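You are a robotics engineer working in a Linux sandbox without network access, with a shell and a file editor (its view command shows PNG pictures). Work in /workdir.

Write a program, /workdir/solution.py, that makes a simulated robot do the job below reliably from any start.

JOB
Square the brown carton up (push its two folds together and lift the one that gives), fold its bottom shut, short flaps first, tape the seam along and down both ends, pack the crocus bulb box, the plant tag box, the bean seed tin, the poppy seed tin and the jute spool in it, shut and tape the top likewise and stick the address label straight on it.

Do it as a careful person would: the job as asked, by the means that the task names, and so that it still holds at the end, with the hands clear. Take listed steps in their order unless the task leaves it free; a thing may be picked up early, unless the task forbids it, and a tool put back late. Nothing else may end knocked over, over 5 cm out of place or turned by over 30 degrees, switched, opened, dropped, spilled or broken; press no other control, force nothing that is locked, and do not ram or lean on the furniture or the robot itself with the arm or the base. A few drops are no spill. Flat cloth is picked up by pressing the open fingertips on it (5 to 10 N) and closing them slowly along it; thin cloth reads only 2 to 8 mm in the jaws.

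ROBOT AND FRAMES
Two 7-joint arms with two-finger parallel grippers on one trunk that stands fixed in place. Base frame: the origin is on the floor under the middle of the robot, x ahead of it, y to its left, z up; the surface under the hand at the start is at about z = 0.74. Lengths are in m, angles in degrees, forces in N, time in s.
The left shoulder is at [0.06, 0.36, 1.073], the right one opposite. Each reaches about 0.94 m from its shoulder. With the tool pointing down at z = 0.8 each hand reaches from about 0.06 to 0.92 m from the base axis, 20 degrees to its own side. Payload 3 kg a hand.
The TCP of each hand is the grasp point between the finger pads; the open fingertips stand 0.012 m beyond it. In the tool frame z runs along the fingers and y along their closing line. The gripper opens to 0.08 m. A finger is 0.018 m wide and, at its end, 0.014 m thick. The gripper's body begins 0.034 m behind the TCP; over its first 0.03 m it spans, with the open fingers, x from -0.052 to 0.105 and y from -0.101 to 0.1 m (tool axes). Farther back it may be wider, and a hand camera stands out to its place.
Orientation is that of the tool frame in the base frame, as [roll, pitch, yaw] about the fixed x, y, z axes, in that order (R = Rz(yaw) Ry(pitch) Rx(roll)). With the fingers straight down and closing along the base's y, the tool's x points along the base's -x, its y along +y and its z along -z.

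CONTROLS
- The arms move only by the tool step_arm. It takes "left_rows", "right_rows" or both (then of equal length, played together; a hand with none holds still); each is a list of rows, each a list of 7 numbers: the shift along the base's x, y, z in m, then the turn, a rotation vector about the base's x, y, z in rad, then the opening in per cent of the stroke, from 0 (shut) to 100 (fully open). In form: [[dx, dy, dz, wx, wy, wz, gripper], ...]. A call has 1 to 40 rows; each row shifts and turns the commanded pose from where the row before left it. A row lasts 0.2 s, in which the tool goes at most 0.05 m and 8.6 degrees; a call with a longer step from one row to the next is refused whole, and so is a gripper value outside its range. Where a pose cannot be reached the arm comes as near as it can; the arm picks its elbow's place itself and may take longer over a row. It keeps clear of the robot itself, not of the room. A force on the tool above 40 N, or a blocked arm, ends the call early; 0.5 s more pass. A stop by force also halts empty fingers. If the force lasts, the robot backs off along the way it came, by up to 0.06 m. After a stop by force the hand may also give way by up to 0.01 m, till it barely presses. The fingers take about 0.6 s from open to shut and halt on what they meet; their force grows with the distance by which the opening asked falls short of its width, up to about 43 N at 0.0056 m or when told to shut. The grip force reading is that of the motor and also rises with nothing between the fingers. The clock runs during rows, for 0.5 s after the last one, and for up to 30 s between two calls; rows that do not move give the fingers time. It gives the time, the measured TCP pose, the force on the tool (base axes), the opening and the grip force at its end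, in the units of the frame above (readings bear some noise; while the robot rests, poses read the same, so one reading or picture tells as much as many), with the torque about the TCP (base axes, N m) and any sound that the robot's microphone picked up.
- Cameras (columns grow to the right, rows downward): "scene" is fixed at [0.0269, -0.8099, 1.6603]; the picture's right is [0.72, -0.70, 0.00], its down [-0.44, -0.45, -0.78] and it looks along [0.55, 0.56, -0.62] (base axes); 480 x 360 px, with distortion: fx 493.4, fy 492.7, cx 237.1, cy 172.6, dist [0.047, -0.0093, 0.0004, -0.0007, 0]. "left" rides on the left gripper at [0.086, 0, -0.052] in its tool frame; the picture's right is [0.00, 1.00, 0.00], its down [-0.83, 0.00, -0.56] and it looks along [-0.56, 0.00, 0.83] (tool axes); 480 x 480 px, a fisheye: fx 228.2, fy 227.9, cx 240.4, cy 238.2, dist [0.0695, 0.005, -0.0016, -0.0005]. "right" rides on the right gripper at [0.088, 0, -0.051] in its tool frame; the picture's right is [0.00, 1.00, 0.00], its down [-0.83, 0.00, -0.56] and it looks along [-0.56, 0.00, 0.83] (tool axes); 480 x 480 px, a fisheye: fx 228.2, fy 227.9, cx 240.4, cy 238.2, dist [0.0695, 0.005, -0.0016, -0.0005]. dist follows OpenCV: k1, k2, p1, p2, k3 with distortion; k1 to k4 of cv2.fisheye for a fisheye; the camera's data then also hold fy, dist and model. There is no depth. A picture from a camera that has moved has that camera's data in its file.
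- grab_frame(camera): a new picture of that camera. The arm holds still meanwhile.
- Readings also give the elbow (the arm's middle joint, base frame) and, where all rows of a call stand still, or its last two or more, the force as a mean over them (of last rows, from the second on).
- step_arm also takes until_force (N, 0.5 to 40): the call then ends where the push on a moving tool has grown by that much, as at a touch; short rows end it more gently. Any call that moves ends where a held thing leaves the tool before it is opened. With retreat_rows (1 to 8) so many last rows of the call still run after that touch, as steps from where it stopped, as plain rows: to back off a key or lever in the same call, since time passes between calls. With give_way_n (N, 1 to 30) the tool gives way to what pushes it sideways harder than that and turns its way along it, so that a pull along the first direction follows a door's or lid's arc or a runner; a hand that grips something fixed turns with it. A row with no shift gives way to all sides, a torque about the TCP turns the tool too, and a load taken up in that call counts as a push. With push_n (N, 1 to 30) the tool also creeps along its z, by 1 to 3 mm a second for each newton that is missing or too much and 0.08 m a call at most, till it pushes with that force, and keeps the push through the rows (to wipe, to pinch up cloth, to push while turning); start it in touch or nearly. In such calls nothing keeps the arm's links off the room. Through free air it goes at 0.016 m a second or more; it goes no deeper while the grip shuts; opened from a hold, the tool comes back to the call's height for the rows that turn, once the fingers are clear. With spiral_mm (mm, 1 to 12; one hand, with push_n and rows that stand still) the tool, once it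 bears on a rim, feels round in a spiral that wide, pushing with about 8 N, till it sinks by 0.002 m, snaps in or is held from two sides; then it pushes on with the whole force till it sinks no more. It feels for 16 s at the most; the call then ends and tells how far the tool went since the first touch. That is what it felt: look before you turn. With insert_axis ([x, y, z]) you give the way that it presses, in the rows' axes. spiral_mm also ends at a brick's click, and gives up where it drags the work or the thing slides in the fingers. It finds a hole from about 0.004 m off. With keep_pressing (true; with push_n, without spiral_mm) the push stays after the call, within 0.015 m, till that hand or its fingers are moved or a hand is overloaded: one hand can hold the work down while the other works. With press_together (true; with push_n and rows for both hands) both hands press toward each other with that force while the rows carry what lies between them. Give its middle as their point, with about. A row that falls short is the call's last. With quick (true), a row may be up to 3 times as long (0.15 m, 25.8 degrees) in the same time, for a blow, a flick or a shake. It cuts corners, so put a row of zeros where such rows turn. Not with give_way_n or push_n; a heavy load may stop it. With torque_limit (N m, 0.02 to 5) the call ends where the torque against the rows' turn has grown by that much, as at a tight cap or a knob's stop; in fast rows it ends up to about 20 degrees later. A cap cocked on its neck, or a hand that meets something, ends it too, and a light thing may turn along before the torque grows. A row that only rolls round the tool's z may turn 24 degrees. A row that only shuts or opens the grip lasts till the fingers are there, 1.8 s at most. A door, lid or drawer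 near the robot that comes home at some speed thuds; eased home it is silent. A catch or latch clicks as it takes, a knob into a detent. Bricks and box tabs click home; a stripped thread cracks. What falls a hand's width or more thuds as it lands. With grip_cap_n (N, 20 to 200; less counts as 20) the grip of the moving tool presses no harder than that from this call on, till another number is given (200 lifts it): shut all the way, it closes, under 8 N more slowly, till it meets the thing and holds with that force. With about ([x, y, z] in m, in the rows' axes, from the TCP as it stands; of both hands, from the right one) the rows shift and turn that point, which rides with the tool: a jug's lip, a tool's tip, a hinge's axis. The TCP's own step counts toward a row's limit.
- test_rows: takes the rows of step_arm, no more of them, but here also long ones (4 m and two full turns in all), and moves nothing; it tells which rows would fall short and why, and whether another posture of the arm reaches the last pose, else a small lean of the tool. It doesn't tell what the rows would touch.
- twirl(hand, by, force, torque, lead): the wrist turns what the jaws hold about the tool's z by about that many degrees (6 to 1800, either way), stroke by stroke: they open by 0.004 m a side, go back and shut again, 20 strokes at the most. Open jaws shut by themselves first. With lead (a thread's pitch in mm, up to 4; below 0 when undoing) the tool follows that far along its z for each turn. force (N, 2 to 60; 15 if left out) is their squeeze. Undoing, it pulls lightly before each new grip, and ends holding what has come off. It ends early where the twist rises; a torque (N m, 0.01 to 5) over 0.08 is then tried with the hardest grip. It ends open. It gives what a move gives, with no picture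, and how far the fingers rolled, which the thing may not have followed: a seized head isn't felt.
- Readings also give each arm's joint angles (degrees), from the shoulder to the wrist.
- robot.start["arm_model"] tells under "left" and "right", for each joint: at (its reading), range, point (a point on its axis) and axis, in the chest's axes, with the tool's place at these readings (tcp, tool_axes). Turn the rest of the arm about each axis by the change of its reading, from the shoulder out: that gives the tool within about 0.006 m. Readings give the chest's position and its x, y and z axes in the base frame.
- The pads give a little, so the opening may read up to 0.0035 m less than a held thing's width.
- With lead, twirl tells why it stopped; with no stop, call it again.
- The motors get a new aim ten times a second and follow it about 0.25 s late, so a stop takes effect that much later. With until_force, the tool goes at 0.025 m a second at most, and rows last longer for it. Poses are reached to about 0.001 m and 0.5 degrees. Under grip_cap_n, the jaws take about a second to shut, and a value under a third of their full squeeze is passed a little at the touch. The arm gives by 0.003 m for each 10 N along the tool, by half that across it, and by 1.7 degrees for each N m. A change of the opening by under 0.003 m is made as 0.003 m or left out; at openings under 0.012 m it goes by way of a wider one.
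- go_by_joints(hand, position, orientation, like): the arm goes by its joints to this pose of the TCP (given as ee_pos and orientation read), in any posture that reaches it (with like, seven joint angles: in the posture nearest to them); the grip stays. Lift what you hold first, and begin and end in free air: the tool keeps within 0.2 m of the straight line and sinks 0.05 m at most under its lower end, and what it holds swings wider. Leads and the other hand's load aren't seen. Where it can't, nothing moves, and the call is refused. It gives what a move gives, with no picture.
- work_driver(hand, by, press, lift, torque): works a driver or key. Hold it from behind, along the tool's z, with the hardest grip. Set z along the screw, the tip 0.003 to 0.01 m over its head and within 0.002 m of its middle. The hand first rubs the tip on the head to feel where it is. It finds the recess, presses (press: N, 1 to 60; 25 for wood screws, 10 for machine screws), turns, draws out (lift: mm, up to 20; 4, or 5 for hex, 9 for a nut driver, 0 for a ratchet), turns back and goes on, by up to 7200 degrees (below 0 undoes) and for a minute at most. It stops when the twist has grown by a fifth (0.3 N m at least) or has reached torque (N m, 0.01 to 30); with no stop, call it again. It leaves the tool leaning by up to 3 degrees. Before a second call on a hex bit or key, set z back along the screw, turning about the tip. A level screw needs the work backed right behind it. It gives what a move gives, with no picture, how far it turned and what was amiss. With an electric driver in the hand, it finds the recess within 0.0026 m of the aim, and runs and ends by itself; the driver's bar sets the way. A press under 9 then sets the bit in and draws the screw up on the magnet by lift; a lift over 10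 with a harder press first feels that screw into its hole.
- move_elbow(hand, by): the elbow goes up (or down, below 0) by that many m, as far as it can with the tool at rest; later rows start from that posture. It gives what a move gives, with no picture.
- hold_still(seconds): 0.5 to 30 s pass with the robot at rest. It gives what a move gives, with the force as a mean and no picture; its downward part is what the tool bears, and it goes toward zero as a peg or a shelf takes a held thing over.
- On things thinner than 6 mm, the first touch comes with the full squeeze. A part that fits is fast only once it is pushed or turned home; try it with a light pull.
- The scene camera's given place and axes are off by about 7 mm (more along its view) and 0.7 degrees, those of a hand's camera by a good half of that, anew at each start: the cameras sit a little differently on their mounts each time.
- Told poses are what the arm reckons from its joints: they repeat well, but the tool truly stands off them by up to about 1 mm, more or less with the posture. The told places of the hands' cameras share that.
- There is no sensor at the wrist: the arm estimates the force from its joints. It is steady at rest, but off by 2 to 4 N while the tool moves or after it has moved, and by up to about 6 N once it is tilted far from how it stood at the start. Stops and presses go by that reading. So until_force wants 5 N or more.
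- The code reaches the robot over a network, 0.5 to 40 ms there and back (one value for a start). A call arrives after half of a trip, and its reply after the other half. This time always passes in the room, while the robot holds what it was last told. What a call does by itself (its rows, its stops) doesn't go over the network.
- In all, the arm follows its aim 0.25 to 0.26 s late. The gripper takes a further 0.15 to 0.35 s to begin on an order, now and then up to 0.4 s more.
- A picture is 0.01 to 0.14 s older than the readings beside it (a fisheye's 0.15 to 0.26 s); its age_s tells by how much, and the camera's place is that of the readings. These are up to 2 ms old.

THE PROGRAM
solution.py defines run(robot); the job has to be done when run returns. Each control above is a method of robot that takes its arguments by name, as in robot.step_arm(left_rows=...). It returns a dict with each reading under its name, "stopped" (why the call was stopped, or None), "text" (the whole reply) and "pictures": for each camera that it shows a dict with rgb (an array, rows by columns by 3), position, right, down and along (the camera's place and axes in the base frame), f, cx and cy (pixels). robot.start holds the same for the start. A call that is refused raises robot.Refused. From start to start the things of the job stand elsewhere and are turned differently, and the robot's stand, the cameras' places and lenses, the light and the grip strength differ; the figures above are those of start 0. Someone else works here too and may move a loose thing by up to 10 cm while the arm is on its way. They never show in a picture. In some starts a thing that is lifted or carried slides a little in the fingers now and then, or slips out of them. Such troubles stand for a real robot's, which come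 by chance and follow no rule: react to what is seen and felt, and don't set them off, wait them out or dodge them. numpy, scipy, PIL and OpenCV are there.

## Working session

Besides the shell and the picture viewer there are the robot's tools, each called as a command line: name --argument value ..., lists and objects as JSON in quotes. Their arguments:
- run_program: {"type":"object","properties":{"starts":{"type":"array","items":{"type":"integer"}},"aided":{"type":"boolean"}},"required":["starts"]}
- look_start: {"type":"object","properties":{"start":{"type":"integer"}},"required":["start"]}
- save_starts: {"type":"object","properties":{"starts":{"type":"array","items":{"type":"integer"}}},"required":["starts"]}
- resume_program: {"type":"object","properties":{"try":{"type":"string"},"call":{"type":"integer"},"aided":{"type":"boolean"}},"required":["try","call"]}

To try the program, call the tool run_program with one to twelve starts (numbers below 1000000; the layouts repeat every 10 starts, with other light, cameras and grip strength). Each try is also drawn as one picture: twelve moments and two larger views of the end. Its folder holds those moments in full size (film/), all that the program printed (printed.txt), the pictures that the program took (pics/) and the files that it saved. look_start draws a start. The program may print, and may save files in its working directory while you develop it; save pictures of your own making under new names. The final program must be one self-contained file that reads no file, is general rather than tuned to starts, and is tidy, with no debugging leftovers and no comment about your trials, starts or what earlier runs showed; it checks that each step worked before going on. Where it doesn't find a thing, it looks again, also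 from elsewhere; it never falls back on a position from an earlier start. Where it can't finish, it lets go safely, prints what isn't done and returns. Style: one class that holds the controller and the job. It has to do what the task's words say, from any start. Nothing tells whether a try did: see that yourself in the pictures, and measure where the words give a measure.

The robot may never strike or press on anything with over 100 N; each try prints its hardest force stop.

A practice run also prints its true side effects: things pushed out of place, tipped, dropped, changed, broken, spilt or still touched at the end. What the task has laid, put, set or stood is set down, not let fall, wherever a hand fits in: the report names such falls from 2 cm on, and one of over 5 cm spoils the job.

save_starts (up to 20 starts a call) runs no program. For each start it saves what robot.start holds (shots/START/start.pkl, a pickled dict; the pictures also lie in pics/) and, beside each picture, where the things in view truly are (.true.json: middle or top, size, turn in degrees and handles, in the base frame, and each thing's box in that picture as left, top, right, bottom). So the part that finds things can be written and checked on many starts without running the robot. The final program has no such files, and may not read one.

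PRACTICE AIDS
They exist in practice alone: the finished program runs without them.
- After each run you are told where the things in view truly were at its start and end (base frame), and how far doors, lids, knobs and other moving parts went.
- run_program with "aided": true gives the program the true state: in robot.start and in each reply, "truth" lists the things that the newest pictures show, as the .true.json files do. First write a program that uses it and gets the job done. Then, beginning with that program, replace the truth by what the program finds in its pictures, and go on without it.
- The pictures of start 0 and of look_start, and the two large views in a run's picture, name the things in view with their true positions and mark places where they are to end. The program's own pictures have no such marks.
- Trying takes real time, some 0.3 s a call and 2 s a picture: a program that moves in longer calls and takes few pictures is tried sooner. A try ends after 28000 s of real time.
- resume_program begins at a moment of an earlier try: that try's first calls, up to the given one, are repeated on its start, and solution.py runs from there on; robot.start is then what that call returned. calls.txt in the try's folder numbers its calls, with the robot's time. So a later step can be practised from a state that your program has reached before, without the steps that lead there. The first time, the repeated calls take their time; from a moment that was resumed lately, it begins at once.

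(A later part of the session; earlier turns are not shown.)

```bash
cd /workdir; cat src/d_see.py src/e_job.py
```

```text
    # ---------------------------------------------------------------- looking

    def look(self, *hands):
        return [self.robot.grab_frame(camera=hand)["pictures"][hand] for hand in hands]

    @staticmethod
    def overlook(thing, height):
        """Both hands over a thing, with their cameras looking at it from either side."""
        middle = np.clip(axes(thing)[0], (0.6, -0.21, TABLE), (0.66, 0.1, TABLE))
        return {hand: (middle + ACROSS * side * 0.12 + UP * height,
                       pointing(-UP, ACROSS * side), 100) for hand, side in SIDE.items()}

    def survey(self):
        middle = SimpleNamespace(x=0.68, y=-0.14, yaw=0.0)
        self.hop({hand: (np.array([0.62, -0.14 + 0.2 * side, TABLE + 0.34]), DOWN, 100)
                  for hand, side in SIDE.items()}, 0.3)
        views = self.look(*SIDE)
        self.travel(self.overlook(middle, 0.34))
        views += self.look(*SIDE)
        self.find_all(views)
        self.choose_place()

    def see_carton(self, guess):
        top = max(part[:, 2].max() for part in carton_parts(guess)) - TABLE
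        self.travel(self.raised(self.here(*SIDE), top + 0.04))
        for hand in SIDE:
            self.unwind(hand)
        self.travel(self.overlook(guess, max(0.28, top + 0.13)))
        self.carton = self.find_carton(self.look(*SIDE), guess)

    def see_gun(self):
        self.gun = self.find_gun(self.look(RIGHT))

    def see_good(self, name, hand):
        self.goods[name] = self.find_good(self.look(hand), name)

    def see_label(self):
        self.label = self.find_label(self.look(RIGHT))

    # ---------------------------------------------------------------- choosing places

    def surroundings(self, but=None):
        parts = gun_parts(self.gun) + feeder_parts(self.label)
        for name, good in self.goods.items():
            if name != but:
                parts += good_parts(good)
        return parts

    def clearest(self, places, points_at):
        """Of these places, in order of liking, the one where the points stay clearest of things."""
        reliefs = [relief(self.surroundings(), margin) for margin in (0.004, 0.012, 0.024)]
        return min(places, key=lambda place: [hits(points_at(place)) for hits in reliefs])

    @staticmethod
    def footprint(thing, low, high):
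        return (axes(thing)[0] + UP * 0.002
                + filled((*low, 0), (*high, 0)) @ about(UP, thing.yaw).T)

    def choose_place(self):
        """Where the carton is worked on: on the table, clear of things, in reach of both arms."""
        x = max(0.64, self.table_edge + 0.10)
        y = -0.14 + 1.3 * (x - 0.64)
        places = [SimpleNamespace(x=x, y=y + aside, yaw=TAPING_YAW)
                  for aside in (0, 0.02, -0.02, 0.04, 0.06, -0.04, 0.08)]
        self.place = self.clearest(places, lambda place: self.footprint(place, (-0.14, -0.09),
                                                                        (0.14, 0.09)))

    # ---------------------------------------------------------------- squaring up

    def slide_blank(self):
        """Slides the flat carton, under both hands, to where its folds are free to take."""
        blank = self.carton

        def pressing(at, height=0.004):
            foot, along, _ = axes(at)
            return {hand: tips_at(foot - along * side * 0.12 + UP * height,
                                  pointing(-UP, -along * side), 100) for hand, side in SIDE.items()}

        def room(at):
            poses = [pose for angle in (2, 46, 55) for pose in self.on_folds(at, angle, -0.008).values()]
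            return np.vstack([self.footprint(at, (-0.185, -0.125), (0.185, 0.125)),
                              *map(hand_points, poses)])

        x = max(0.645, self.table_edge + 0.12)
        places = [altered(blank, x=x + ahead, y=-0.17 + aside, yaw=-85.0)
                  for ahead in (0, 0.03) for aside in sorted(np.arange(-9, 10) / 100, key=abs)]
        if abs(blank.x - x) < 0.04 and abs(blank.y + 0.17) < 0.09 and abs(blank.yaw + 85) < 9:
            places.insert(0, blank)
        goal = self.clearest(places, room)
        if goal is blank:
            return
        self.hop(pressing(blank, 0.04), 0.25)
        self.move(pressing(blank), speed=0.008)
        self.move(*(pressing(blend(blank, goal, share)) for share in steps(0, 1, 0.2)),
                  speed=0.012, turning=3)
        self.move(pressing(goal, 0.03), speed=0.01)
        self.see_carton(goal)

    @staticmethod
    def on_folds(tube, angle, squeeze):
        """Both hands at the folds of a lying tube that they have sheared to that angle. They lean
        back as the walls rise, and the left one climbs to keep its camera off the table."""
        foot, along, _ = axes(tube)
        right_fold = foot + along * (LONG + WIDE * cosd(tube.shear)) / 2
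        left_fold = right_fold - along * (LONG + WIDE * cosd(angle))

        turn = leaning(-along, np.interp(angle, (35, 55, 70, 100), (0, 24, 28, 52)), -along)
        height = np.interp(angle, (35, 55, 66, 78, 100), (0.002, 0.010, 0.013, 0.028, 0.053))
        push = squeeze - CARD * sind(angle) + max(0, height - 0.004) * cosd(angle) / sind(angle)
        left = (left_fold + along * push + UP * height - turn @ (-HALF_FINGER, 0, TIP), turn, 70)

        turn = leaning(along, np.interp(angle, (28, 62), (0, 25)), along)
        contact = (right_fold + along * (CARD * sind(angle) - squeeze)
                   + UP * (0.005 + WIDE * sind(angle - 2)))
        depth = min(0.012, 0.003 + 0.045 * sind(angle))
        return {LEFT: left, RIGHT: (contact - turn @ (-HALF_FINGER, 0, TIP - depth), turn, 70)}

    def open_tube(self):
        """Pushes the folds together, lifts the right one, and bends the creases past square."""
        if self.carton.shear < 10:
            self.slide_blank()
        tube = self.carton
        first = max(2.0, tube.shear)

        def at(angle):
            return self.on_folds(tube, angle, np.interp(angle, (15, 25, 55), (0.0125, 0.006, 0.002)))

        ready = self.on_folds(tube, first, -0.008)
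        self.hop(shifted(ready, UP * 0.08), 0.25)
        self.move(ready, speed=0.015)
        self.move(at(first), *map(at, steps(first, max(first, 15), 2)), speed=0.005)
        self.move(*map(at, steps(max(first, 15), 100, 4)), speed=0.012, turning=4)
        self.wait(5)
        self.move(*(self.on_folds(tube, angle, -0.001) for angle in steps(100, 50, 5)),
                  self.on_folds(tube, 50, -0.012), speed=0.014, turning=5)
        foot, along, _ = axes(tube)
        x, y, _ = foot + along * (0.036 + WIDE * (cosd(tube.shear) - cosd(56)) / 2)
        self.see_carton(altered(tube, x=x, y=y, shear=56.0))

    def stand_up(self):
        """Pinches the upper bottom flap and tips the tube onto its top end."""
        tube = self.carton
        foot, along, ahead = axes(tube)
        depth = WIDE * sind(tube.shear) + 2 * CARD
        pivot = foot + ahead * HALF_TUBE
        pinch = foot - ahead * (HALF_TUBE - 0.012) + UP * (depth - CARD / 2)
        fingers = (ahead * cosd(25) - along * sind(25)) * cosd(6) - UP * sind(6)
        turn = pointing(fingers, np.cross(UP, fingers))
        goal = self.clearest([altered(tube, stance=UPRIGHT, x=self.place.x, y=self.place.y - aside)
                              for aside in (0.02, 0.04, 0.06)],
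                             lambda at: self.footprint(at, (-0.17, -0.08), (0.17, 0.08)))
        back = axes(goal)[0] - ahead * depth / 2 - pivot

        def tipped(angle, lift=0.003):
            return {RIGHT: (pivot + back * sind(angle) + about(-along, angle) @ (pinch - pivot)
                            + UP * lift, about(-along, angle * 87 / 90) @ turn, 0)}

        taking = {RIGHT: (pinch, turn, 60)}
        self.travel({**self.parked(LEFT), RIGHT: (np.array([0.48, -0.36, 1.05]), DOWN, 60)},
                    shifted(taking, UP * 0.12 - fingers * 0.07), shifted(taking, -fingers * 0.05))
        self.move(taking, speed=0.012)
        self.grip(0, RIGHT)
        self.move(*map(tipped, steps(0, 90, 4)), tipped(90, -0.001), speed=0.02, turning=4.1)
        self.grip(35, RIGHT)
        self.move(shifted(self.here(RIGHT), UP * 0.05), speed=0.02)
        self.see_carton(goal)

    @staticmethod
    def pinch_pose(carton, name, camera, offset, lean, opening):
        """A hand on the edge of a flap, off its middle and leaning toward the camera's side."""
        hinge, out = flap_hinge(carton, name)
        along, _ = flap_axes(out, getattr(carton, name))
        return (hinge + camera * offset + along * (FLAP - 0.012),
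                pointing(-along * cosd(lean) - camera * sind(lean), camera), opening)

    def on_long_flaps(self, carton, lift=0.0, opening=0):
        """Each hand on one long flap, at opposite ends so that the hands pass each other."""
        along = axes(carton)[1]
        lean = np.interp(0.16 - WIDE * cosd(carton.shear), (0.04, 0.13), (33, 0))
        return shifted({hand: self.pinch_pose(carton, hand, -along * side, 0.08, lean, opening)
                        for hand, side in SIDE.items()}, UP * lift)

    def guide(self, *phases):
        """Pinches both long flaps, and takes the carton through these phases. Each gives what is
        to change, and for how many seconds that is held."""
        carton = self.carton
        taking = self.on_long_flaps(carton, 0, 45)
        self.hop(drawn_back(taking, 0.045), carton_top(carton)[2] - TABLE + 0.15)
        self.move(taking, speed=0.015)
        self.grip(0, LEFT, RIGHT, grip_cap_n=200)
        for changes, seconds in phases:
            goal = altered(carton, **changes)
            lift = 0.0 if "left" in changes else 0.003
            count = max(abs(getattr(goal, key) - getattr(carton, key)) for key in changes) / 5
            self.move(*(self.on_long_flaps(blend(carton, goal, share), lift)
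                        for share in [0, *steps(0, 1, 1 / max(count, 1))]), speed=0.013, turning=5)
            if seconds:
                self.wait(seconds)
            carton = goal
        self.move(self.on_long_flaps(carton), speed=0.005)
        self.grip(40, LEFT, RIGHT)
        self.move(drawn_back(self.aim, 0.045), speed=0.02)
        self.see_carton(carton)

    def square_tube(self):
        """Shears the walls until they stay square, turns the tube into its place, and bends the
        long flaps outward so that the short ones can be reached."""
        self.guide(({"left": 0.0, "right": 0.0}, 0), ({"shear": 134.0}, 25), ({"shear": 90.0}, 0),
                   ({**vars(self.place), "yaw": FOLDING_YAW}, 0),
                   ({"left": -62.0, "right": -62.0}, 5), ({"left": -34.0, "right": -34.0}, 0))

    def raise_long_flaps(self):
        """Brings the long flaps upright: pushed from so low, they would lift the carton."""
        self.guide(({"left": 9.0, "right": 9.0}, 10), ({"left": 0.0, "right": 0.0}, 0),
                   (vars(self.place), 0))

    # ---------------------------------------------------------------- folding

    @staticmethod
    def push_pose(carton, name, angle, radius, lean, opening, gap=0.0, face=1):
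        """A hand whose fingertips push a flap on its outer face, or on its inner one (-1)."""
        hinge, out = flap_hinge(carton, name)
        along, normal = flap_axes(out, angle)
        point = hinge + along * radius + face * normal * (CARD / 2 + gap)
        return tips_on(point, face * normal, leaning(out, lean, out), opening)

    def fold_short_flaps(self):
        """Folds both short flaps in at once, and holds them far past shut so that they stay down."""
        carton = self.carton
        first = min(carton.near, carton.far)

        def at(angle, gap=0.0):
            radius = np.interp(angle, (80, 125, 155), (0.058, 0.040, 0.034))
            lean = np.interp(angle, (0, 70, 125), (0, 14, 4))
            return {hand: self.push_pose(carton, name, angle, radius, lean, 0, gap)
                    for hand, name in ((LEFT, "near"), (RIGHT, "far"))}

        self.travel(self.raised(at(first, 0.018), carton_top(carton)[2] - TABLE + 0.16))
        self.move(at(first, 0.018), speed=0.025)
        self.move(*map(at, [first, *steps(first, 140, 8)]), speed=0.01)
        self.peek(140)
        self.move(*map(at, steps(140, 150, 5)), speed=0.004)
        self.peek(150)
        self.move(*map(at, steps(150, 158, 5)), speed=0.004)
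        self.peek(158)
        self.wait(15)
        self.move(*map(at, steps(158, 80, 10)), speed=0.01)
        self.see_carton(altered(carton, near=88.0, far=88.0, left=-40.0, right=-40.0))

    def fold_long_flaps(self):
        """Folds both long flaps over the short ones, and holds them shut until they lean in."""
        carton = self.carton
        first = min(carton.left, carton.right)

        def at(angle, gap=0.0):
            return {hand: self.push_pose(carton, hand, angle, 0.058, 35, 80, gap) for hand in SIDE}

        self.hop(at(first, 0.02), carton_top(carton)[2] - TABLE + 0.12)
        self.move(*map(at, [first, *steps(first, 30, 8)]), speed=0.009); self.peek(30)
        self.move(*map(at, steps(30, 90, 8)), at(90, -0.003), speed=0.009); self.peek(90)
        self.wait(12)
        self.move(*map(at, steps(90, 45, 8)), speed=0.01)
        self.see_carton(altered(carton, left=53.0, right=53.0, near=89.0, far=89.0))

    # ---------------------------------------------------------------- taping

    def gun_grip(self, gun, opening):
        return {RIGHT: (axes(gun)[0] + UP * GUN_GRIP_HEIGHT, about(UP, gun.yaw) @ DOWN, opening)}

    def take_gun(self):
        self.hop(shifted(self.gun_grip(self.gun, 100), UP * 0.2), 0.25)
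        self.see_gun()
        taking = self.gun_grip(self.gun, 65)
        self.travel(shifted(taking, UP * 0.07))
        self.move(taking, speed=0.015)
        self.grip(0, RIGHT, grip_cap_n=200)
        if not 0.018 < self.width(RIGHT) < 0.027:
            raise RuntimeError("the tape gun's handle is not in the fingers")
        self.move(shifted(self.here(RIGHT), UP * 0.04), speed=0.012)

    def return_gun(self):
        laying = self.gun_grip(self.gun_home, 0)
        self.travel(shifted(laying, UP * 0.27), shifted(laying, UP * 0.03), speed=0.03)
        self.move(laying, speed=0.006)
        self.grip(65, RIGHT)
        self.move(shifted(self.here(RIGHT), UP * 0.1), speed=0.025)
        self.gun = self.gun_home

    def hold_aside(self, carton, ahead):
        """The left hand presses on the left rim of the shut carton, out of the seam's way."""
        _, along, left = axes(carton)
        holding = {LEFT: tips_on(carton_top(carton) + left * 0.06 + along * ahead - UP * 0.0055,
                                 UP, leaning(left, 45, left), 70)}
        self.travel(shifted(holding, left * 0.06 + UP * 0.07), shifted(holding, UP * 0.03))
        self.move(holding, speed=0.007)

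    def let_go_aside(self, carton):
        self.move(shifted(self.here(LEFT), UP * 0.03), speed=0.008)
        self.travel(shifted(self.here(LEFT), axes(carton)[2] * 0.1 + UP * 0.06), self.parked(LEFT))

    def tape_seam(self):
        """Runs the gun up the far end, along the seam and down the near end, and cuts the tape."""
        carton = self.carton
        _, along, left = axes(carton)
        top, end = carton_top(carton), LONG / 2 + CARD

        def roller(ahead, height, slope, aside=0.0):
            turn = pointing(left, UP * sind(slope) - along * cosd(slope))
            return {RIGHT: (top + along * ahead + left * aside + UP * height - turn @ ROLLER, turn, 0)}

        holding = {LEFT: tips_on(top - along * 0.085 - UP * 0.0055, UP, leaning(-along, 20, -along), 48)}
        self.travel(shifted(holding, UP * 0.09))
        self.move(holding, speed=0.007)
        self.peek('held')
        self.take_gun()
        self.travel(self.raised(self.here(RIGHT), 0.3), roller(0.12, 0.1, 70, -0.15),
                    roller(end + 0.035, 0.05, 95), speed=0.03)
        self.move(roller(end + 0.03, -0.052, 100), speed=0.02)
        self.move(roller(end + 0.007, -0.052, 100), speed=0.004)
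        self.move(roller(end + 0.007, 0.0, 100),
                  *(roller(end + 0.007 * cosd(a), 0.0105 * sind(a), 100 - a / 3) for a in (30, 60, 90)),
                  speed=0.005)
        self.move(roller(0.04, 0.0105, 70), speed=0.008)
        self.move(shifted(self.here(LEFT), UP * 0.04), speed=0.008)
        self.move(shifted(self.here(LEFT), left * 0.15 + UP * 0.02))
        self.hold_aside(carton, 0.0)
        self.move(roller(-0.04, 0.0095, 60), roller(-end, 0.008, 40), speed=0.01)
        self.move(*(roller(-end - 0.006 * sind(a), 0.008 * cosd(a), 40 - a / 6) for a in (30, 60, 90)),
                  speed=0.005)
        self.move(roller(-end - 0.006, -0.03, 25), speed=0.005)
        self.move(roller(-end - 0.006, -0.062, 25), speed=0.005)
        self.move(roller(-end - 0.008, -0.062, 50), speed=0.005, turning=4)
        if "snap" not in self.reply["text"]:
            print("the tape was not heard to part")
        self.move(roller(-end - 0.04, -0.062, 52), speed=0.008)
        self.move(roller(-end - 0.04, 0.06, 70), speed=0.02)
        self.let_go_aside(carton)
        self.return_gun()
        self.see_carton(altered(carton, **dict.fromkeys(FLAPS, 90.0)))

    # ---------------------------------------------------------------- turning over

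    def quarter_turn(self, first, last, opening, squeeze):
        """Takes the carton between the fingertips and tips it away from the robot by a quarter
        turn. First and last tell where it is held: ahead of its place, and over the table."""
        carton, goal = self.carton, altered(self.carton, **vars(self.place))

        def holding(share, gap, lift=0.0):
            foot, along, left = axes(blend(carton, goal, share))
            angle = 90 * share
            point = (foot + along * (first[0] + share * (last[0] - first[0]))
                     + UP * (first[1] * cosd(angle) + last[1] * sind(angle) + lift))
            camera = about(left, angle - 90) @ UP
            return {hand: tips_at(point + left * side * (WIDE / 2 + CARD + gap),
                                  pointing(-left * side, camera), opening)
                    for hand, side in SIDE.items()}

        self.travel(holding(0, 0.07, 0.14), holding(0, 0.03))
        self.move(holding(0, -squeeze), speed=0.006)
        self.move(*(holding(share, -squeeze, 0.008) for share in [0, *steps(0, 1, 1 / 18)]),
                  speed=0.014, turning=5.1)
        self.move(holding(1, -squeeze), speed=0.004)
        self.move(holding(1, 0.03), speed=0.008)
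        self.travel(holding(1, 0.07, 0.14))
        return goal

    def tip_on_end(self):
        goal = self.quarter_turn((0.0, 0.15), (0.03, LONG / 2 + CARD), 25, 0.006)
        self.see_carton(altered(goal, stance=ON_END, taped=True, x=goal.x + 0.03 + HALF_TUBE - 0.15 + 0.0,
                                **dict.fromkeys(FLAPS, 0.0)))

    def tip_upright(self):
        goal = self.quarter_turn((-0.085, 0.155), (0.155 - LONG / 2 - CARD, 0.085 + (WALL + CARD) / 2),
                                 60, 0.010)
        self.see_carton(altered(goal, stance=UPRIGHT))

    # ---------------------------------------------------------------- packing

    def spread_long_flaps(self):
        """Bends the long top flaps right down, so that they stay out of the hand's way."""
        carton = self.carton
        first = max(carton.left, carton.right)

        def at(angle, gap=0.0):
            return {hand: self.push_pose(carton, hand, angle, 0.058, 20, 70, gap, face=-1) for hand in SIDE}

        self.hop(shifted(at(first, 0.009), UP * 0.04), 0.26)
        self.move(at(first, 0.009), speed=0.01)
        self.move(*map(at, [*steps(first, -138, 10), *steps(-138, -50, 12)]), speed=0.012)
        self.see_carton(altered(carton, left=-71.0, right=-71.0))

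    def shift_carton(self, goal):
        """Moves the open carton over the table by its two short flaps."""
        carton = self.carton

        def holding(at, lift=0.0, opening=0):
            left = axes(at)[2]
            return shifted({hand: self.pinch_pose(at, name, left * SIDE[hand], 0.055, 0, opening)
                            for hand, name in ((LEFT, "near"), (RIGHT, "far"))}, UP * lift)

        self.hop(holding(carton, 0.05, 35), 0.26)
        self.move(holding(carton, 0, 35), speed=0.015)
        self.grip(0, LEFT, RIGHT, grip_cap_n=200)
        self.move(*(holding(blend(carton, goal, share), 0.003) for share in [0, *steps(0, 1, 0.25)]),
                  holding(goal), speed=0.012, turning=3)
        self.grip(35, LEFT, RIGHT)
        self.move(holding(goal, 0.05, 35), speed=0.02)
        self.see_carton(goal)

    @staticmethod
    def grasps(good):
        """Ways to take a good from above, each with its cost, its pose, and the good's corners in
        the frame of the hand that has it."""
        foot, along, _ = axes(good)
        if good.axis == 2:
            ways = [(spin, 0, good.size[1], 0.0) for spin in range(0, 360, 15)]
        else:
            ways = [(good.yaw + quarter * 90, askew, good.size[1 - quarter % 2], 3.0 * (quarter % 2))
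                    for quarter in range(4) for askew in (0, 14, -14, 26, -26)]
        depth = good.size[2] / 2 - 0.006 if good.axis == 0 else 0.0
        for (spin, askew, width, cost), tilt in itertools.product(ways, (0, 12, -12, 24, -24, 36, -36)):
            needed = width * cosd(askew) + 0.02 * abs(sind(askew)) + abs(askew) * 0.0004
            if needed > STROKE - 0.008:
                continue
            square, turn = (about(UP, spin + off) @ DOWN @ about(ACROSS, tilt) for off in (0, askew))
            place = foot + UP * (good.size[2] - depth - abs(tilt) * 0.0001)
            place[:2] -= 0.005 * turn[:2, 2]
            if good.axis is None and not tilt and not askew:
                place += turn[:, 0] * 0.010
            opening = min(100, (needed + 0.024) / STROKE * 100)
            yield (cost + abs(tilt) / 8 + abs(askew) / 5 + 0.3 * turn[0, 0], (place, turn, opening),
                   (good_parts(good)[0] - place) @ square)

    def free_spots(self, name):
        """The two lowest goods go to the ends, where the short flaps dip in when they are
        folded. The others go to the sides, the last one on top."""
        if GOODS[name][2] < 0.03:
            return [spot for spot in ("near", "far") if not self.spots[spot]]
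        empty = [spot for spot in SIDE if not self.spots[spot]]
        return empty or sorted(SIDE, key=lambda spot: self.spots[spot][0][1])

    def delivery(self, carton, hand, spot, corners):
        """The lowest pose in which a hand can hold a good over its spot in the carton."""
        foot, along, left = axes(carton)
        out = {"near": -along, "far": along, "left": left, "right": -left}[spot]
        if spot in ("near", "far"):
            turn, room, farthest, lowest = pointing(-UP, -out), LONG / 2, 0.048, 0.074
        else:
            turn, room, farthest, lowest = leaning(-out, 15, left * SIDE[hand]), WIDE / 2, 0.04, 0.058
        points = corners @ turn.T
        under = 2 * CARD + sum(height for _, height in self.spots[spot])
        return (foot + out * min(farthest, room - 0.008 - max(points @ out))
                + UP * max(lowest, under + 0.002 - min(points[:, 2])), turn, 0)

    def plan_pick(self, carton, names, hands, margin):
        """The easiest way to pack one of these goods with the carton standing there, or None."""
        plans = []
        for name in names:
            hits = relief(self.surroundings(but=name) + carton_parts(carton), margin)
            for hand, (cost, pose, corners) in itertools.product(hands, self.grasps(self.goods[name])):
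                if not all(in_reach(hand, pose[0] + UP * lift, pose[1]) for lift in (0, 0.2)):
                    continue
                for spot in self.free_spots(name):
                    place, turn, _ = self.delivery(carton, hand, spot, corners)
                    if all(in_reach(hand, place + UP * lift, turn) for lift in (0, 0.17)):
                        plans.append((cost, name, hand, pose, corners, spot, hits))
                        break
        for cost, name, hand, pose, corners, spot, hits in sorted(plans, key=lambda plan: plan[0]):
            if not hits(hand_points(pose)):
                return SimpleNamespace(name=name, hand=hand, pose=pose, corners=corners, spot=spot)
        return None

    def plan_packing(self):
        """The next pick, and where the carton has to stand for it."""
        carton = self.carton
        hits = relief(self.surroundings(), 0.008)
        stands = [altered(carton, x=self.place.x, y=self.place.y + aside, yaw=self.place.yaw)
                  for aside in (0, 0.04, -0.05, 0.08, -0.09, -0.13)]
        stands = [carton] + [stand for stand in stands if not any(
            hits(self.footprint(blend(carton, stand, share), (-0.115, -0.08), (0.115, 0.08)))
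            for share in (0.5, 1))]
        for margin, stand in itertools.product((0.012, 0.004), stands):
            plan = self.plan_pick(stand, self.goods, SIDE, margin)
            if plan:
                return stand, plan
        raise RuntimeError("no hand can get at the " + " or the ".join(self.goods))

    def pack_one(self):
        stand, plan = self.plan_packing()
        if stand is not self.carton:
            self.shift_carton(stand)
            return
        hand, name = plan.hand, plan.name
        other = LEFT if hand == RIGHT else RIGHT
        self.hop({**self.parked(other), **self.raised({hand: (*plan.pose[:2], 100)}, 0.245)}, 0.245)
        self.see_good(name, hand)
        plan = (self.plan_pick(stand, [name], [hand], 0.008)
                or self.plan_pick(stand, [name], [hand], 0.0))
        if not plan:
            return
        taking = {hand: plan.pose}
        self.hop(shifted(taking, UP * 0.06), 0.245)
        self.move(taking, speed=0.015)
        self.grip(0, hand, grip_cap_n=20)
        width = self.width(hand)
        if width < 0.015:
            raise RuntimeError(f"the {name} is not in the fingers")
        laying = {hand: self.delivery(stand, hand, plan.spot, plan.corners)}
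        self.move(shifted(self.here(hand), UP * 0.04), speed=0.015)
        self.hop(self.raised(laying, 0.23), 0.245, speed=0.035)
        self.move(shifted(laying, UP * 0.06), speed=0.02)
        self.move(laying, speed=0.008)
        self.grip((width + 0.011) / STROKE * 100, hand)
        self.spots[plan.spot].append((name, self.goods.pop(name).size[2]))
        self.move(self.raised(self.here(hand), 0.245), speed=0.025)
        self.see_carton(stand)

    # ---------------------------------------------------------------- labelling

    def take_label(self):
        """Pinches the end of the label that stands out from its feeder, and peels it off."""
        def pinching(back, lift, pitch, opening):
            foot, along, left = axes(self.label)
            point = foot - along * (LABEL_LONG / 2 - 0.016 + back) + UP * (LABEL_HEIGHT + lift)
            return {RIGHT: tips_at(point, leaning(-along, 90 - pitch, -left), opening)}

        self.hop({**self.parked(LEFT), **pinching(0.07, 0.15, 60, 100)}, 0.25)
        self.see_label()
        self.travel(pinching(0.04, 0.04, 42, 32), pinching(0.035, 0, 36, 32), speed=0.02)
        self.move(pinching(0, 0, 36, 32), speed=0.008)
        self.move(pinching(0, 0.007, 36, 14), speed=0.003)
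        self.move(pinching(0, 0.013, 36, 0), pinching(0, 0.013, 36, 0), speed=0.003, grip_cap_n=200)
        self.move(pinching(-0.01, 0.06, 36, 0), speed=0.006)
        self.move(pinching(-0.01, 0.14, 40, 0), speed=0.012)

    def stick_label(self):
        """Lays the label along the seam, far edge first, frees the finger and presses it down."""
        carton = self.carton
        _, along, left = axes(carton)
        top = carton_top(carton)

        def laying(slope, lift=0.0, back=0.0, opening=0):
            point = (top + along * (LABEL_LONG / 2 - 0.005 - back) + UP * (0.001 + lift)
                     + 0.076 * (UP * sind(slope) - along * cosd(slope)) + 0.022 * unit(UP - along))
            return {RIGHT: tips_at(point, leaning(-along, 45, -left), opening)}

        self.take_label()
        self.travel(laying(55, 0.06), speed=0.025)
        self.move(laying(55), speed=0.01)
        self.move(*map(laying, steps(55, 0, 9)), laying(0, -0.002), speed=0.007)
        self.hold_aside(carton, 0.05)
        self.move(laying(0, 0.003, 0, 12))
        self.move(laying(0, 0.003, 0.03, 12), laying(0, 0.04, 0.05, 12), speed=0.004)
        self.let_go_aside(carton)
        for ahead in (0.038, 0.0, -0.038):
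            pressing = {RIGHT: tips_at(top + along * ahead - UP * 0.004, pointing(-UP, -along), 40)}
            self.hop(shifted(pressing, UP * 0.025), top[2] - TABLE + 0.05)
            self.move(pressing, speed=0.007)
        self.see_carton(carton)

    # ---------------------------------------------------------------- the job

    def pack(self):
        while self.goods:
            self.pack_one()
        self.shift_carton(altered(self.carton, **{**vars(self.place), "yaw": FOLDING_YAW}))

    def work(self):
        stages = [self.survey, self.open_tube, self.stand_up, self.square_tube,
                  self.fold_short_flaps, self.raise_long_flaps, self.fold_long_flaps, self.tape_seam,
                  self.tip_on_end, self.tip_upright, self.spread_long_flaps, self.pack,
                  self.fold_short_flaps, self.raise_long_flaps, self.fold_long_flaps, self.tape_seam, self.stick_label]
        while self.stage < len(stages):
            stages[self.stage]()
            self.stage += 1


def run(robot):
    Packer(robot).work()
```

```bash
cd /workdir; cat dev/aid.py dev/conf.py dev/exp.py dev/mk.py dev/show.sh dev/vis.py; ls runs | tail -5
```

```text
# ======================================================================= development hooks
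import builtins, pickle, base64, sys, traceback, time, json
np.set_printoptions(precision=4, suppress=True, linewidth=200)
_print = builtins.print
def log(*a):
    with open('log.txt', 'a') as f: _print(*a, file=f)
def print(*a):
    _print(*a); log('PRINT', *a)
def short(t):
    if t is None: return 'None'
    return ' '.join('%s=%s' % (k, ('%.4f' % v if k in 'xy' else '%.1f' % v) if isinstance(v, float) else v) for k, v in vars(t).items() if k not in ('size',))

class Spy:
    def __init__(s, robot, n):
        s.r = robot; s.start = robot.start; s.Refused = robot.Refused; s.n = n; s.T = {}; s.fresh = {}; s.npic = 0
        s.note(robot.start)
    def note(s, o):
        for e in o.get('truth') or []:
            k = e['name'].replace('brown carton ', ''); s.T[k] = e; s.fresh[k] = e
    def __getattr__(s, name):
        f = getattr(s.r, name)
        def call(**k):
            o = f(**k); s.n += 1
            st = [x.name for x in traceback.extract_stack()[:-1] if x.name not in ('move', 'travel', 'hop', 'grip', 'wait', 'unwind', '<listcomp>', 'call')]
            fr = [x for x in traceback.extract_stack()[:-1] if x.name not in ('move', 'travel', 'hop', 'grip', 'wait', 'unwind', '<listcomp>', 'call')][-1]
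            if name == 'grab_frame':
                s.note(o); return o
            s.fresh = {}
            extra = [l for l in o['text'].split('\n') if l and not any(l.startswith(x) for x in ('time', 'left_', 'right_', 'chest', 'left joints', 'right joints', 'stops so far'))]
            hs = [h for h in SIDE if h + '_rows' in k or k.get('hand') == h]
            log('  %d %s:%d t%.0f' % (s.n, fr.name, fr.lineno, o['time']), ' | '.join('%s %s F%s w%.1f j%s' % (h[0], np.round(np.array(o[h + '_ee_pos']) * 1000).astype(int).tolist(), np.round(o[h + '_contact_force']).astype(int).tolist(), o[h + '_grip_width'] * 1000, [round(x) for x in o[h + '_joint angles']]) for h in hs).replace(', ', ','), '!! %s' % extra if extra else '')
            return o
        return call

def truth_carton(F, guess):
    wall = dict(right='front', left='back', far='left' if guess.taped else 'right', near='right' if guess.taped else 'left')
    end = 'top' if guess.taped else 'bottom'
    c = altered(guess)
    for n in FLAPS:
        e = F.get('%s %s flap' % (wall[n], end))
        if e: setattr(c, n, float(e['now']))
    sh = [F[k]['now'] for k in ('left wall', 'right wall') if k in F] + [180 - F[k]['now'] for k in ('back wall',) if k in F]
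    if sh: c.shear = float(180 - sh[0] if c.taped else sh[0])
    obs = []
    for i, n in enumerate(hinges(c)):
        for j, k in enumerate(('brown carton' if wall[n] == 'front' else wall[n] + ' wall', '%s %s flap' % (wall[n], end))):
            if k in F: obs.append((3 * i + j, np.array(F[k]['centre'])))
    if len(obs) < 2: return None, None
    def res(v):
        P = carton_parts(altered(c, x=v[0], y=v[1], yaw=v[2]))
        return np.concatenate([P[i].mean(0) - p for i, p in obs])
    r = least_squares(res, [c.x, c.y, c.yaw], x_scale=[0.01, 0.01, 5])
    return altered(c, x=float(r.x[0]), y=float(r.x[1]), yaw=float(r.x[2])), np.abs(r.fun).max()

def truth_good(e, name):
    size = GOODS[name]; axis = None if name.endswith('box') else 2
    if e['tilt'] > 20: log('   TILTED', name, e)
    return SimpleNamespace(x=e['centre'][0], y=e['centre'][1], yaw=float(e['yaw']), size=size, axis=axis)
def truth_gun(e):
    h = e['handles'][0]; a = float(e['yaw'])
    return SimpleNamespace(x=h[0] + 0.052 * cosd(a), y=h[1] + 0.052 * sind(a), yaw=a)
def truth_label(e):
    return SimpleNamespace(x=e['centre'][0], y=e['centre'][1], yaw=float(wrap(e['yaw'] + 90, 180)))

class Aided(Packer):
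    def peek(s, tag='', cams=('scene',)):
        s.robot.fresh = {}
        for c in cams: s.robot.grab_frame(camera=c)
        c, e = truth_carton(s.robot.fresh, s.carton)
        log('PEEK', tag, short(c).replace('stance=upright taped=', 'T'), 'res %s' % (e and round(e, 4)), 'tilt', s.robot.fresh.get('brown carton', {}).get('tilt'), [np.round(s.force(h), 1).tolist() for h in SIDE]); return c
    def keep(s, kind, views, **k):
        s.robot.npic += 1
        vs = [{**v, 'rgb': cv2.imencode('.png', np.ascontiguousarray(v['rgb']))[1].tobytes()} for v in views]
        with open('see_%03d_%s.pkl' % (s.robot.n, kind), 'wb') as f: pickle.dump(dict(kind=kind, views=vs, T=s.robot.T, fresh=s.robot.fresh, **k), f)
    def need(s, *names):
        if any(n not in s.robot.fresh for n in names): s.robot.grab_frame(camera='scene')
        for n in names:
            if n not in s.robot.fresh: log('   STALE', n)
    def find_all(s, views):
        T = s.robot.T
        for y in (-0.55, -0.45, -0.65):
            if 'green tape gun' not in T or 'address label' not in T:
                s.travel({RIGHT: (np.array([0.66, y, 1.02]), DOWN, 100)}); s.look(RIGHT)
        for y in (0.1, -0.05):
            if any(n not in T for n in GOODS):
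                s.travel({LEFT: (np.array([0.72, y, 1.05]), DOWN, 100), **s.parked(RIGHT)}); s.look(LEFT)
        s.carton, e = truth_carton(T, SimpleNamespace(x=0.66, y=-0.15, yaw=float(T['inside']['yaw']), shear=2.0, stance=LYING, taped=False, **dict.fromkeys(FLAPS, 0.0)))
        s.goods = {n: truth_good(T[n], n) for n in GOODS}
        s.gun = s.gun_home = truth_gun(T['green tape gun']); s.label = truth_label(T['address label'])
        s.table_edge = 0.558 if abs(s.carton.x - EDGE8[0]) + abs(s.carton.y - EDGE8[1]) < 0.02 else 0.515
        log('SURVEY', short(s.carton), 'edge', s.table_edge, '\n  gun', short(s.gun), '\n  label', short(s.label))
        s.keep('all', views, carton=s.carton)
    def find_carton(s, views, guess):
        c, e = truth_carton(s.robot.fresh, guess)
        if c is None or e > 0.004:
            s.robot.grab_frame(camera='scene'); c, e = truth_carton(s.robot.fresh, guess)
        log('SEE', short(c), 'res %.4f' % e, ' off %.1f %.1f %.1f' % ((c.x - guess.x) * 1000, (c.y - guess.y) * 1000, c.yaw - guess.yaw))
        s.keep('carton', views, guess=guess, carton=c)
        for n, g in list(s.goods.items()):
            if n in s.robot.fresh:
                t = truth_good(s.robot.fresh[n], n); d = np.hypot(t.x - g.x, t.y - g.y)
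                if d > 0.003: log('   MOVED', n, '%.3f' % d); s.goods[n] = t
        if e > 0.015: raise SystemExit('carton is not as modelled')
        return c
    def find_gun(s, views):
        s.need('green tape gun'); g = truth_gun(s.robot.T['green tape gun']) if 'green tape gun' in s.robot.fresh else s.gun; log('SEE gun', short(g), 'was', short(s.gun)); s.keep('gun', views, guess=s.gun, gun=g); return g
    def find_good(s, views, name):
        s.need(name); g = truth_good(s.robot.T[name], name); log('SEE', name, short(g), 'was', short(s.goods[name])); s.keep('good', views, name=name, guess=s.goods[name], good=g); return g
    def find_label(s, views):
        s.need('address label'); g = truth_label(s.robot.T['address label']); log('SEE label', short(g), 'was', short(s.label)); s.keep('label', views, guess=s.label, label=g); return g

def checkpointed(name):
    f = getattr(Packer, name)
    def g(s, *a, **k):
        if not getattr(s, '_depth', 0):
            state = {k: v for k, v in vars(s).items() if k not in ('robot', 'reply')}
            with open('state_%03d.pkl' % s.robot.n, 'wb') as fh: pickle.dump(state, fh)
            log('STEP', name, 'call', s.robot.n)
        s._depth = getattr(s, '_depth', 0) + 1
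        try: return f(s, *a, **k)
        finally: s._depth -= 1
    g.__name__ = name; g.__doc__ = f.__doc__
    setattr(Aided, name, g)
for _n in STEPS: checkpointed(_n)

def run(robot):
    p = Aided(Spy(robot, RESUME_CALL))
    if RESUME: vars(p).update(pickle.loads(base64.b64decode(RESUME)))
    if RESUME: PATCH(p)
    try: p.work()
    except BaseException as e:
        log('EXC', ''.join(traceback.format_exception(e)[-4:]))
        for c in ('scene', 'left', 'right'): p.robot.grab_frame(camera=c)
    log('END', p.robot.n)
EDGE8 = (0.753, -0.151)
STEPS = 'survey open_tube stand_up square_tube fold_short_flaps fold_long_flaps tape_seam tip_on_end tip_upright spread_long_flaps raise_long_flaps pack_one stick_label'.split()
def PATCH(p):
    pass

def work(s):
    self=s; carton=s.carton; foot,along,left=axes(carton); top,end=carton_top(carton),LONG/2+CARD
    def roller(ahead, height, slope, aside=0.0):
        turn = pointing(left, UP * sind(slope) - along * cosd(slope))
        return {RIGHT: (top + along * ahead + left * aside + UP * height - turn @ ROLLER, turn, 0)}
    def F(tag=''):
        p,R=s.measured(RIGHT); c=p+R@ROLLER-top; f=s.force(RIGHT); g=s.force(LEFT); t=np.array(s.reply['right_torque'])
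        log(tag,'roller',np.round(np.array([c@along,c@left,c[2]])*1000,1),'F',np.round([f@along,f@left,f[2]],1),'tq %.2f'%(t@left),'w %.1f'%(s.width(RIGHT)*1000),'FL',np.round([g@along,g@left,g[2]],1),[l for l in s.reply['text'].split('\n') if 'heard' in l])
    holding = {LEFT: tips_on(top - along * 0.085 - UP * 0.009, UP, leaning(-along, 20, -along), 48)}
    self.travel(shifted(holding, UP * 0.09)); self.move(holding, speed=0.007)
    self.take_gun(); s.look(RIGHT); log('tq',s.reply['right_torque'],s.force(RIGHT)); s.wait(20); s.look(RIGHT); log('tq',s.reply['right_torque'],s.force(RIGHT))
    self.travel(self.raised(self.here(RIGHT), 0.3), roller(0.12, 0.1, 70, -0.15), roller(end + 0.035, 0.05, 95), speed=0.03)
    self.move(roller(end + 0.03, -0.06, 100), speed=0.02); s.look(RIGHT); F('free')
    for d in (0.016,0.012,0.008,0.004):
        self.move(roller(end + d, -0.06, 100), speed=0.004); F(d)
    s.peek('far')
    for z in (-0.045,-0.03,-0.015,0):
        self.move(roller(end + 0.004, z, 100), speed=0.005); F(z)
    for a in (30,60,90):
        self.move(roller(end + 0.004 * cosd(a), 0.009 * sind(a), 100 - a / 3), speed=0.005); F(a)
    self.move(roller(0.04, 0.009, 70), speed=0.008); F()
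    self.move(shifted(self.here(LEFT), UP * 0.04), speed=0.008)
    self.move(shifted(self.here(LEFT), left * 0.15 + UP * 0.02))
    holding = {LEFT: tips_on(top + left * 0.06 - UP * 0.01, UP, leaning(left, 45, left), 70)}
    self.travel(shifted(holding, left * 0.06 + UP * 0.07), shifted(holding, UP * 0.03)); self.move(holding, speed=0.007); F('aside')
    self.move(roller(0.0, 0.008, 45), speed=0.01); F()
    self.move(roller(-end, 0.006, 25), speed=0.01); F()
    for a in (30,60,90):
        self.move(roller(-end - 0.006 * sind(a), 0.006 * cosd(a), 25), speed=0.005); F(a)
    s.peek('near')
    for z in (-0.015,-0.03,-0.045,-0.065):
        self.move(roller(-end - 0.006, z, 25), speed=0.005); F(z)
    s.peek('near')
    for phi in (30,35,40,45,50):
        self.move(roller(-end - 0.007, -0.065, phi), speed=0.005, turning=4); F(phi)
    self.move(roller(-end - 0.04, -0.062, 52), speed=0.008); F()
    self.move(roller(-end - 0.04, 0.06, 70), speed=0.02); F()
    self.let_go_aside(carton); self.return_gun()
    s.travel({RIGHT:(np.array([0.62,-0.5,1.05]),DOWN,100)})
    s.travel({RIGHT:(top-along*0.19-left*0.02+UP*0.06,pointing(-UP,-along),100)}); s.look(RIGHT)
    s.travel({RIGHT:(top+UP*0.14,pointing(-UP,-along),100)})
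    s.travel({RIGHT:(top+along*0.15+UP*0.08,pointing(-UP+along*0.1,along),100)}); s.look(RIGHT)
Aided.work=work
"""mk.py [final | RUN CALL]: builds solution.py"""
import sys, glob, base64, os
os.chdir('/workdir')
src = ''.join(open(f).read() for f in sorted(glob.glob('src/*.py')))
if sys.argv[1:] != ['final']:
    state, call = None, 0
    if len(sys.argv) > 2:
        call = int(sys.argv[2]); state = base64.b64encode(open(glob.glob('runs/%s*/state_%03d.pkl' % (sys.argv[1], call))[0], 'rb').read())
    src += '\nRESUME, RESUME_CALL = %r, %d\n' % (state, call) + open('dev/conf.py').read() + open('dev/aid.py').read()
    if os.environ.get('EXP'): src += open('dev/exp.py').read()
open('solution.py', 'w').write(src)
compile(src, 'solution.py', 'exec')
#!/bin/bash
# show.sh [RUN] [pattern]: log of a run (default: newest), without call lines unless pattern given
r=$(ls -td /workdir/runs/${1}*/ | head -1); echo $r
if [ -z "$2" ]; then grep -v '^  [0-9]' $r/log.txt | cut -c1-${W:-200}; grep '!!' $r/log.txt | cut -c1-300; else grep -E "$2" $r/log.txt | cut -c1-${W:-200}; fi
import numpy as np, cv2, json, sys, glob, os
def load(path):
    d=json.load(open(path[:-4]+'.json')); d={k:(np.array(v) if isinstance(v,list) else v) for k,v in d.items()}
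    d['rgb']=cv2.imread(path)[:,:,::-1].copy(); return d
def proj(c,P):
    P=np.asarray(P,float); Q=P-c['position']
    x,y,z=Q@c['right'],Q@c['down'],Q@c['along']
    k=c['dist']
    if c['model']=='fisheye':
        r=np.hypot(x,y); t=np.arctan2(r,z); t2=t*t
        s=t*(1+t2*(k[0]+t2*(k[1]+t2*(k[2]+t2*k[3]))))/np.maximum(r,1e-12)
        u,v=x*s,y*s
    else:
        a,b=x/z,y/z; r2=a*a+b*b; f=1+r2*(k[0]+r2*(k[1]+r2*k[4]))
        u=a*f+2*k[2]*a*b+k[3]*(r2+2*a*a); v=b*f+k[2]*(r2+2*b*b)+2*k[3]*a*b
    return np.stack([c['f']*u+c['cx'],c['fy']*v+c['cy']],-1)
def ray(c,uv):
    uv=np.asarray(uv,float); a=(uv[...,0]-c['cx'])/c['f']; b=(uv[...,1]-c['cy'])/c['fy']; k=c['dist']
    if c['model']=='fisheye':
        d=np.hypot(a,b); t=d.copy()
        for _ in range(20):
            t2=t*t; t=d/(1+t2*(k[0]+t2*(k[1]+t2*(k[2]+t2*k[3]))))
        s=np.sin(t)/np.maximum(d,1e-12); x,y,z=a*s,b*s,np.cos(t)
    else:
        x,y=a.copy(),b.copy()
        for _ in range(20):
            r2=x*x+y*y; f=1+r2*(k[0]+r2*(k[1]+r2*k[4]))
            x,y=(a-2*k[2]*x*y-k[3]*(r2+2*x*x))/f,(b-k[2]*(r2+2*y*y)-2*k[3]*x*y)/f
        z=np.ones_like(x)
    return x[...,None]*c['right']+y[...,None]*c['down']+z[...,None]*c['along']
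def onz(c,uv,z):
    d=ray(c,uv); return c['position']+d*((z-c['position'][2])/d[...,2])[...,None]
def ortho(c,o,ex,ey,w,h,res):
    X,Y=np.meshgrid((np.arange(round(w/res))+.5)*res-w/2,(np.arange(round(h/res))+.5)*res-h/2)
    P=np.array(o)+X[...,None]*np.array(ex,float)+Y[...,None]*np.array(ey,float)
    uv=proj(c,P).astype(np.float32)
    return cv2.remap(c['rgb'],uv[...,0],uv[...,1],cv2.INTER_CUBIC)
def save(n,im,s=1):
    if s!=1: im=cv2.resize(im,None,fx=s,fy=s,interpolation=cv2.INTER_CUBIC if s>1 else cv2.INTER_AREA)
    cv2.imwrite('/workdir/v/'+n+'.png',np.ascontiguousarray(im[:,:,::-1]))
def montage(ims,cols):
    H=max(i.shape[0] for i in ims); W=max(i.shape[1] for i in ims)
    rows=(len(ims)+cols-1)//cols; m=np.zeros((rows*H,cols*W,3),np.uint8)
    for k,i in enumerate(ims):
        m[k//cols*H:k//cols*H+i.shape[0],k%cols*W:k%cols*W+i.shape[1]]=i
    return m
def grid(im,x0,y0,res,step):
    im=im.copy();H,W=im.shape[:2]
    for x in np.arange(-1.5,1.5,step):
        u=int((x-x0)/res+W/2)
        if 0<=u<W: im[::3,u]=(0,255,255); cv2.putText(im,'%d'%round(x*1000),(u+2,12),0,0.45,(255,255,0),1)
    for y in np.arange(-1.5,1.5,step):
        v=int(-(y-y0)/res+H/2)
        if 0<=v<H: im[v,::3]=(0,255,255); cv2.putText(im,'%d'%round(y*1000),(2,v-2),0,0.45,(255,255,0),1)
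    return im
if __name__=='__main__':
    # vis.py run cols scale [filter...]
    run=sorted(glob.glob('/workdir/runs/%s*'%sys.argv[1]))[-1] if sys.argv[1]!='last' else sorted(glob.glob('/workdir/runs/*'),key=os.path.getmtime)[-1]
    fs=[f for f in sorted(glob.glob(run+'/pics/*.png')) if not os.path.basename(f).startswith('000')]
    if len(sys.argv)>4: fs=eval('fs[%s]'%sys.argv[4])
    ims=[]
    for f in fs:
        im=cv2.imread(f)[:,:,::-1].copy(); cv2.putText(im,os.path.basename(f)[:-4],(4,14),0,0.5,(255,255,0),1); ims.append(im)
    print(run,[os.path.basename(f)[:-4] for f in fs])
    save('m',montage(ims,int(sys.argv[2])),float(sys.argv[3]))
057_start6
058_start6
059_start6
060_start6
061_start6
```

```bash
cd /workdir; dev/show.sh 061 | cut -c1-220 | head -100
```

```text
/workdir/runs/061_start6/
   STALE green tape gun
SEE gun x=0.6875 y=-0.6262 yaw=-8.0 was x=0.6875 y=-0.6262 yaw=-8.0
tq [-0.06, 0.13, -0.19] [-1.3  1.6 -2.6]
tq [-0.07, 0.13, -0.19] [-1.3  1.6 -2.1]
free roller [143.4   0.2 -59.5] F [-0.   4.  -4.6] tq -0.17 w 22.1 FL [-2.1  0.8 14.2] []
0.016 roller [130.2  -0.5 -59.7] F [ 0.2  1.8 -4.3] tq 0.01 w 22.1 FL [-2.4  1.1 14.5] []
0.012 roller [125.9  -0.9 -59.8] F [ 0.4  2.5 -3. ] tq -0.03 w 22.1 FL [-2.3  1.1 14.6] []
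0.008 roller [124.9  -0.7 -60.4] F [ 3.6  2.6 -4. ] tq -0.50 w 22.1 FL [-2.4  0.8 14.3] []
0.004 roller [124.9  -1.2 -61.2] F [ 4.9  2.8 -3.9] tq -0.93 w 22.1 FL [-3.6  1.1 14.5] []
PEEK far x=0.6375 y=-0.1383 yaw=-17.3 shear=87.7 TFalse right=90.1 far=90.1 left=90.3 near=92.1 res 0.0016 tilt 90 [[-3.1, 2.1, 14.5], [5.5, 1.3, -3.9]]
-0.045 roller [124.1  -1.7 -46.6] F [ 4.1  2.8 -4.5] tq -1.16 w 22.1 FL [-4.7  1.4 15. ] ['heard: rip']
-0.03 roller [124.   -1.5 -31.1] F [ 4.7  4.4 -6.1] tq -1.12 w 22.1 FL [-5.   1.1 15.3] ['heard: rip']
-0.015 roller [123.8  -1.7 -16.3] F [ 4.2  2.4 -4.5] tq -1.04 w 22.1 FL [-4.3  1.1 14.1] ['heard: rip']
0 roller [122.5  -1.5  -0.2] F [ 4.3  2.  -3.2] tq -0.72 w 22.1 FL [-2.5  0.8 13.9] ['heard: rip']
30 roller [117.9  -0.1   6.4] F [ 3.1  3.7 -1.2] tq -0.37 w 22.1 FL [-2.   0.5 13.3] []
60 roller [115.1  -0.2   9. ] F [ 0.5  2.7 -4.2] tq -0.12 w 22.1 FL [-2.2  0.6 13.6] []
90 roller [112.8   0.2  10.5] F [-0.1  3.4 -3. ] tq -0.02 w 22.1 FL [-2.1  0.4 13.4] []
 roller [38.9  0.8 10.8] F [ 0.5  3.  -1.3] tq -0.08 w 22.1 FL [-2.4  0.3 13.6] ['heard: rip']
aside roller [38.7  0.6 10.8] F [ 0.5  2.8 -1. ] tq -0.03 w 22.1 FL [-1.8  0.1 19.4] []
 roller [ 1.  -0.4 11.2] F [0.7 3.6 0.9] tq -0.50 w 21.9 FL [-1.4 -0.3 19.3] ['heard: rip, rip']
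 roller [-113.1   -0.1   11. ] F [-1.4  2.4  1.3] tq -0.49 w 21.9 FL [-1.2 -0.3 19.4] ['heard: rip, rip, rip']
30 roller [-117.6    0.7    8.4] F [-2.9  3.1 -0.3] tq -0.13 w 21.9 FL [-1.2 -0.5 19.3] []
60 roller [-120.6    0.8    4.2] F [-3.3  3.7 -0.2] tq -0.05 w 21.9 FL [-1.1 -0.5 19.4] []
90 roller [-120.8    0.6    4. ] F [-4.7  2.8  2.8] tq -0.38 w 21.9 FL [-1.2 -0.5 19.2] []
PEEK near x=0.6380 y=-0.1383 yaw=-17.2 shear=87.7 TFalse right=90.3 far=90.1 left=90.3 near=92.0 res 0.0012 tilt 90 [[-1.3, -0.1, 19.2], [-3.7, 4.0, 2.8]]
-0.015 roller [-121.3    0.   -15.2] F [-0.9  3.5 -5.4] tq 0.35 w 22.1 FL [-1.1 -0.8 18.6] ['heard: rip']
-0.03 roller [-121.3    0.2  -30. ] F [-3.4  2.6 -3.3] tq 0.41 w 22.1 FL [-0.8 -0.8 18.4] []
-0.045 roller [-121.2   -0.1  -44.4] F [-4.   3.6 -3.4] tq 0.46 w 22.1 FL [-0.7 -0.8 20.1] []
-0.065 roller [-121.2    0.2  -64.3] F [-3.2  2.4 -3.7] tq 0.46 w 22.1 FL [-0.8 -0.9 19. ] []
PEEK near x=0.6416 y=-0.1391 yaw=-16.0 shear=87.7 TFalse right=90.3 far=90.0 left=90.3 near=92.0 res 0.0012 tilt 90 [[-1.0, -0.6, 19.0], [-2.4, 3.2, -3.7]]
30 roller [-121.2   -0.1  -63. ] F [-3.9  3.3 -3.8] tq 0.39 w 22.1 FL [-1.  -0.7 18.4] []
35 roller [-121.    -0.1  -63.6] F [-1.9  2.  -4.6] tq 0.44 w 22.1 FL [-0.9 -0.5 20. ] []
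40 roller [-121.1    0.1  -62.9] F [-3.6  2.6 -4.5] tq 0.54 w 22.1 FL [-1.  -0.5 19.1] []
45 roller [-121.2    0.2  -63.5] F [-0.5  2.1 -5.2] tq 0.40 w 22.1 FL [-0.8 -0.3 19.4] []
50 roller [-122.6   -0.   -64.3] F [-3.1  2.2 -4.6] tq 0.51 w 22.1 FL [-0.8 -0.2 19.4] ['heard: snap']
 roller [-153.6    1.   -60.7] F [-0.7  2.9 -3.6] tq 0.18 w 22.1 FL [-0.7 -0.2 19.1] []
 roller [-152.7    0.5   61.9] F [ 1.1  2.  -4.8] tq 0.16 w 22.1 FL [-0.7 -0.2 19.8] []
END 149
  108 work:1102 t265 r [813,-196,1050] F[5,2,-4] w22.1 j[-2,40,0,86,99,78,62] !! ['heard: rip']
  109 work:1102 t266 r [813,-196,1065] F[6,3,-6] w22.1 j[-2,39,0,86,98,78,63] !! ['heard: rip']
  110 work:1102 t267 r [813,-196,1080] F[5,1,-4] w22.1 j[-2,38,0,86,98,77,64] !! ['heard: rip']
  111 work:1102 t268 r [812,-196,1096] F[5,1,-3] w22.1 j[-2,36,0,86,98,77,66] !! ['heard: rip']
  115 work:1105 t277 r [644,-145,1114] F[1,3,-1] w22.1 j[3,8,1,124,104,75,26] !! ['heard: rip']
  120 work:1110 t289 r [533,-113,1081] F[2,3,1] w21.9 j[6,-4,4,144,111,74,-9] !! ['heard: rip, rip']
  121 work:1111 t293 r [380,-69,1034] F[-1,3,1] w21.9 j[13,-19,12,167,127,73,-39] !! ['heard: rip, rip, rip']
  126 work:1116 t296 r [374,-67,1012] F[0,4,-5] w22.1 j[13,-15,12,168,128,75,-42] !! ['heard: rip']
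  135 work:1119 t307 r [430,-83,1017] F[-2,3,-5] w22.1 j[10,-8,8,160,121,76,-15] !! ['heard: snap']
```

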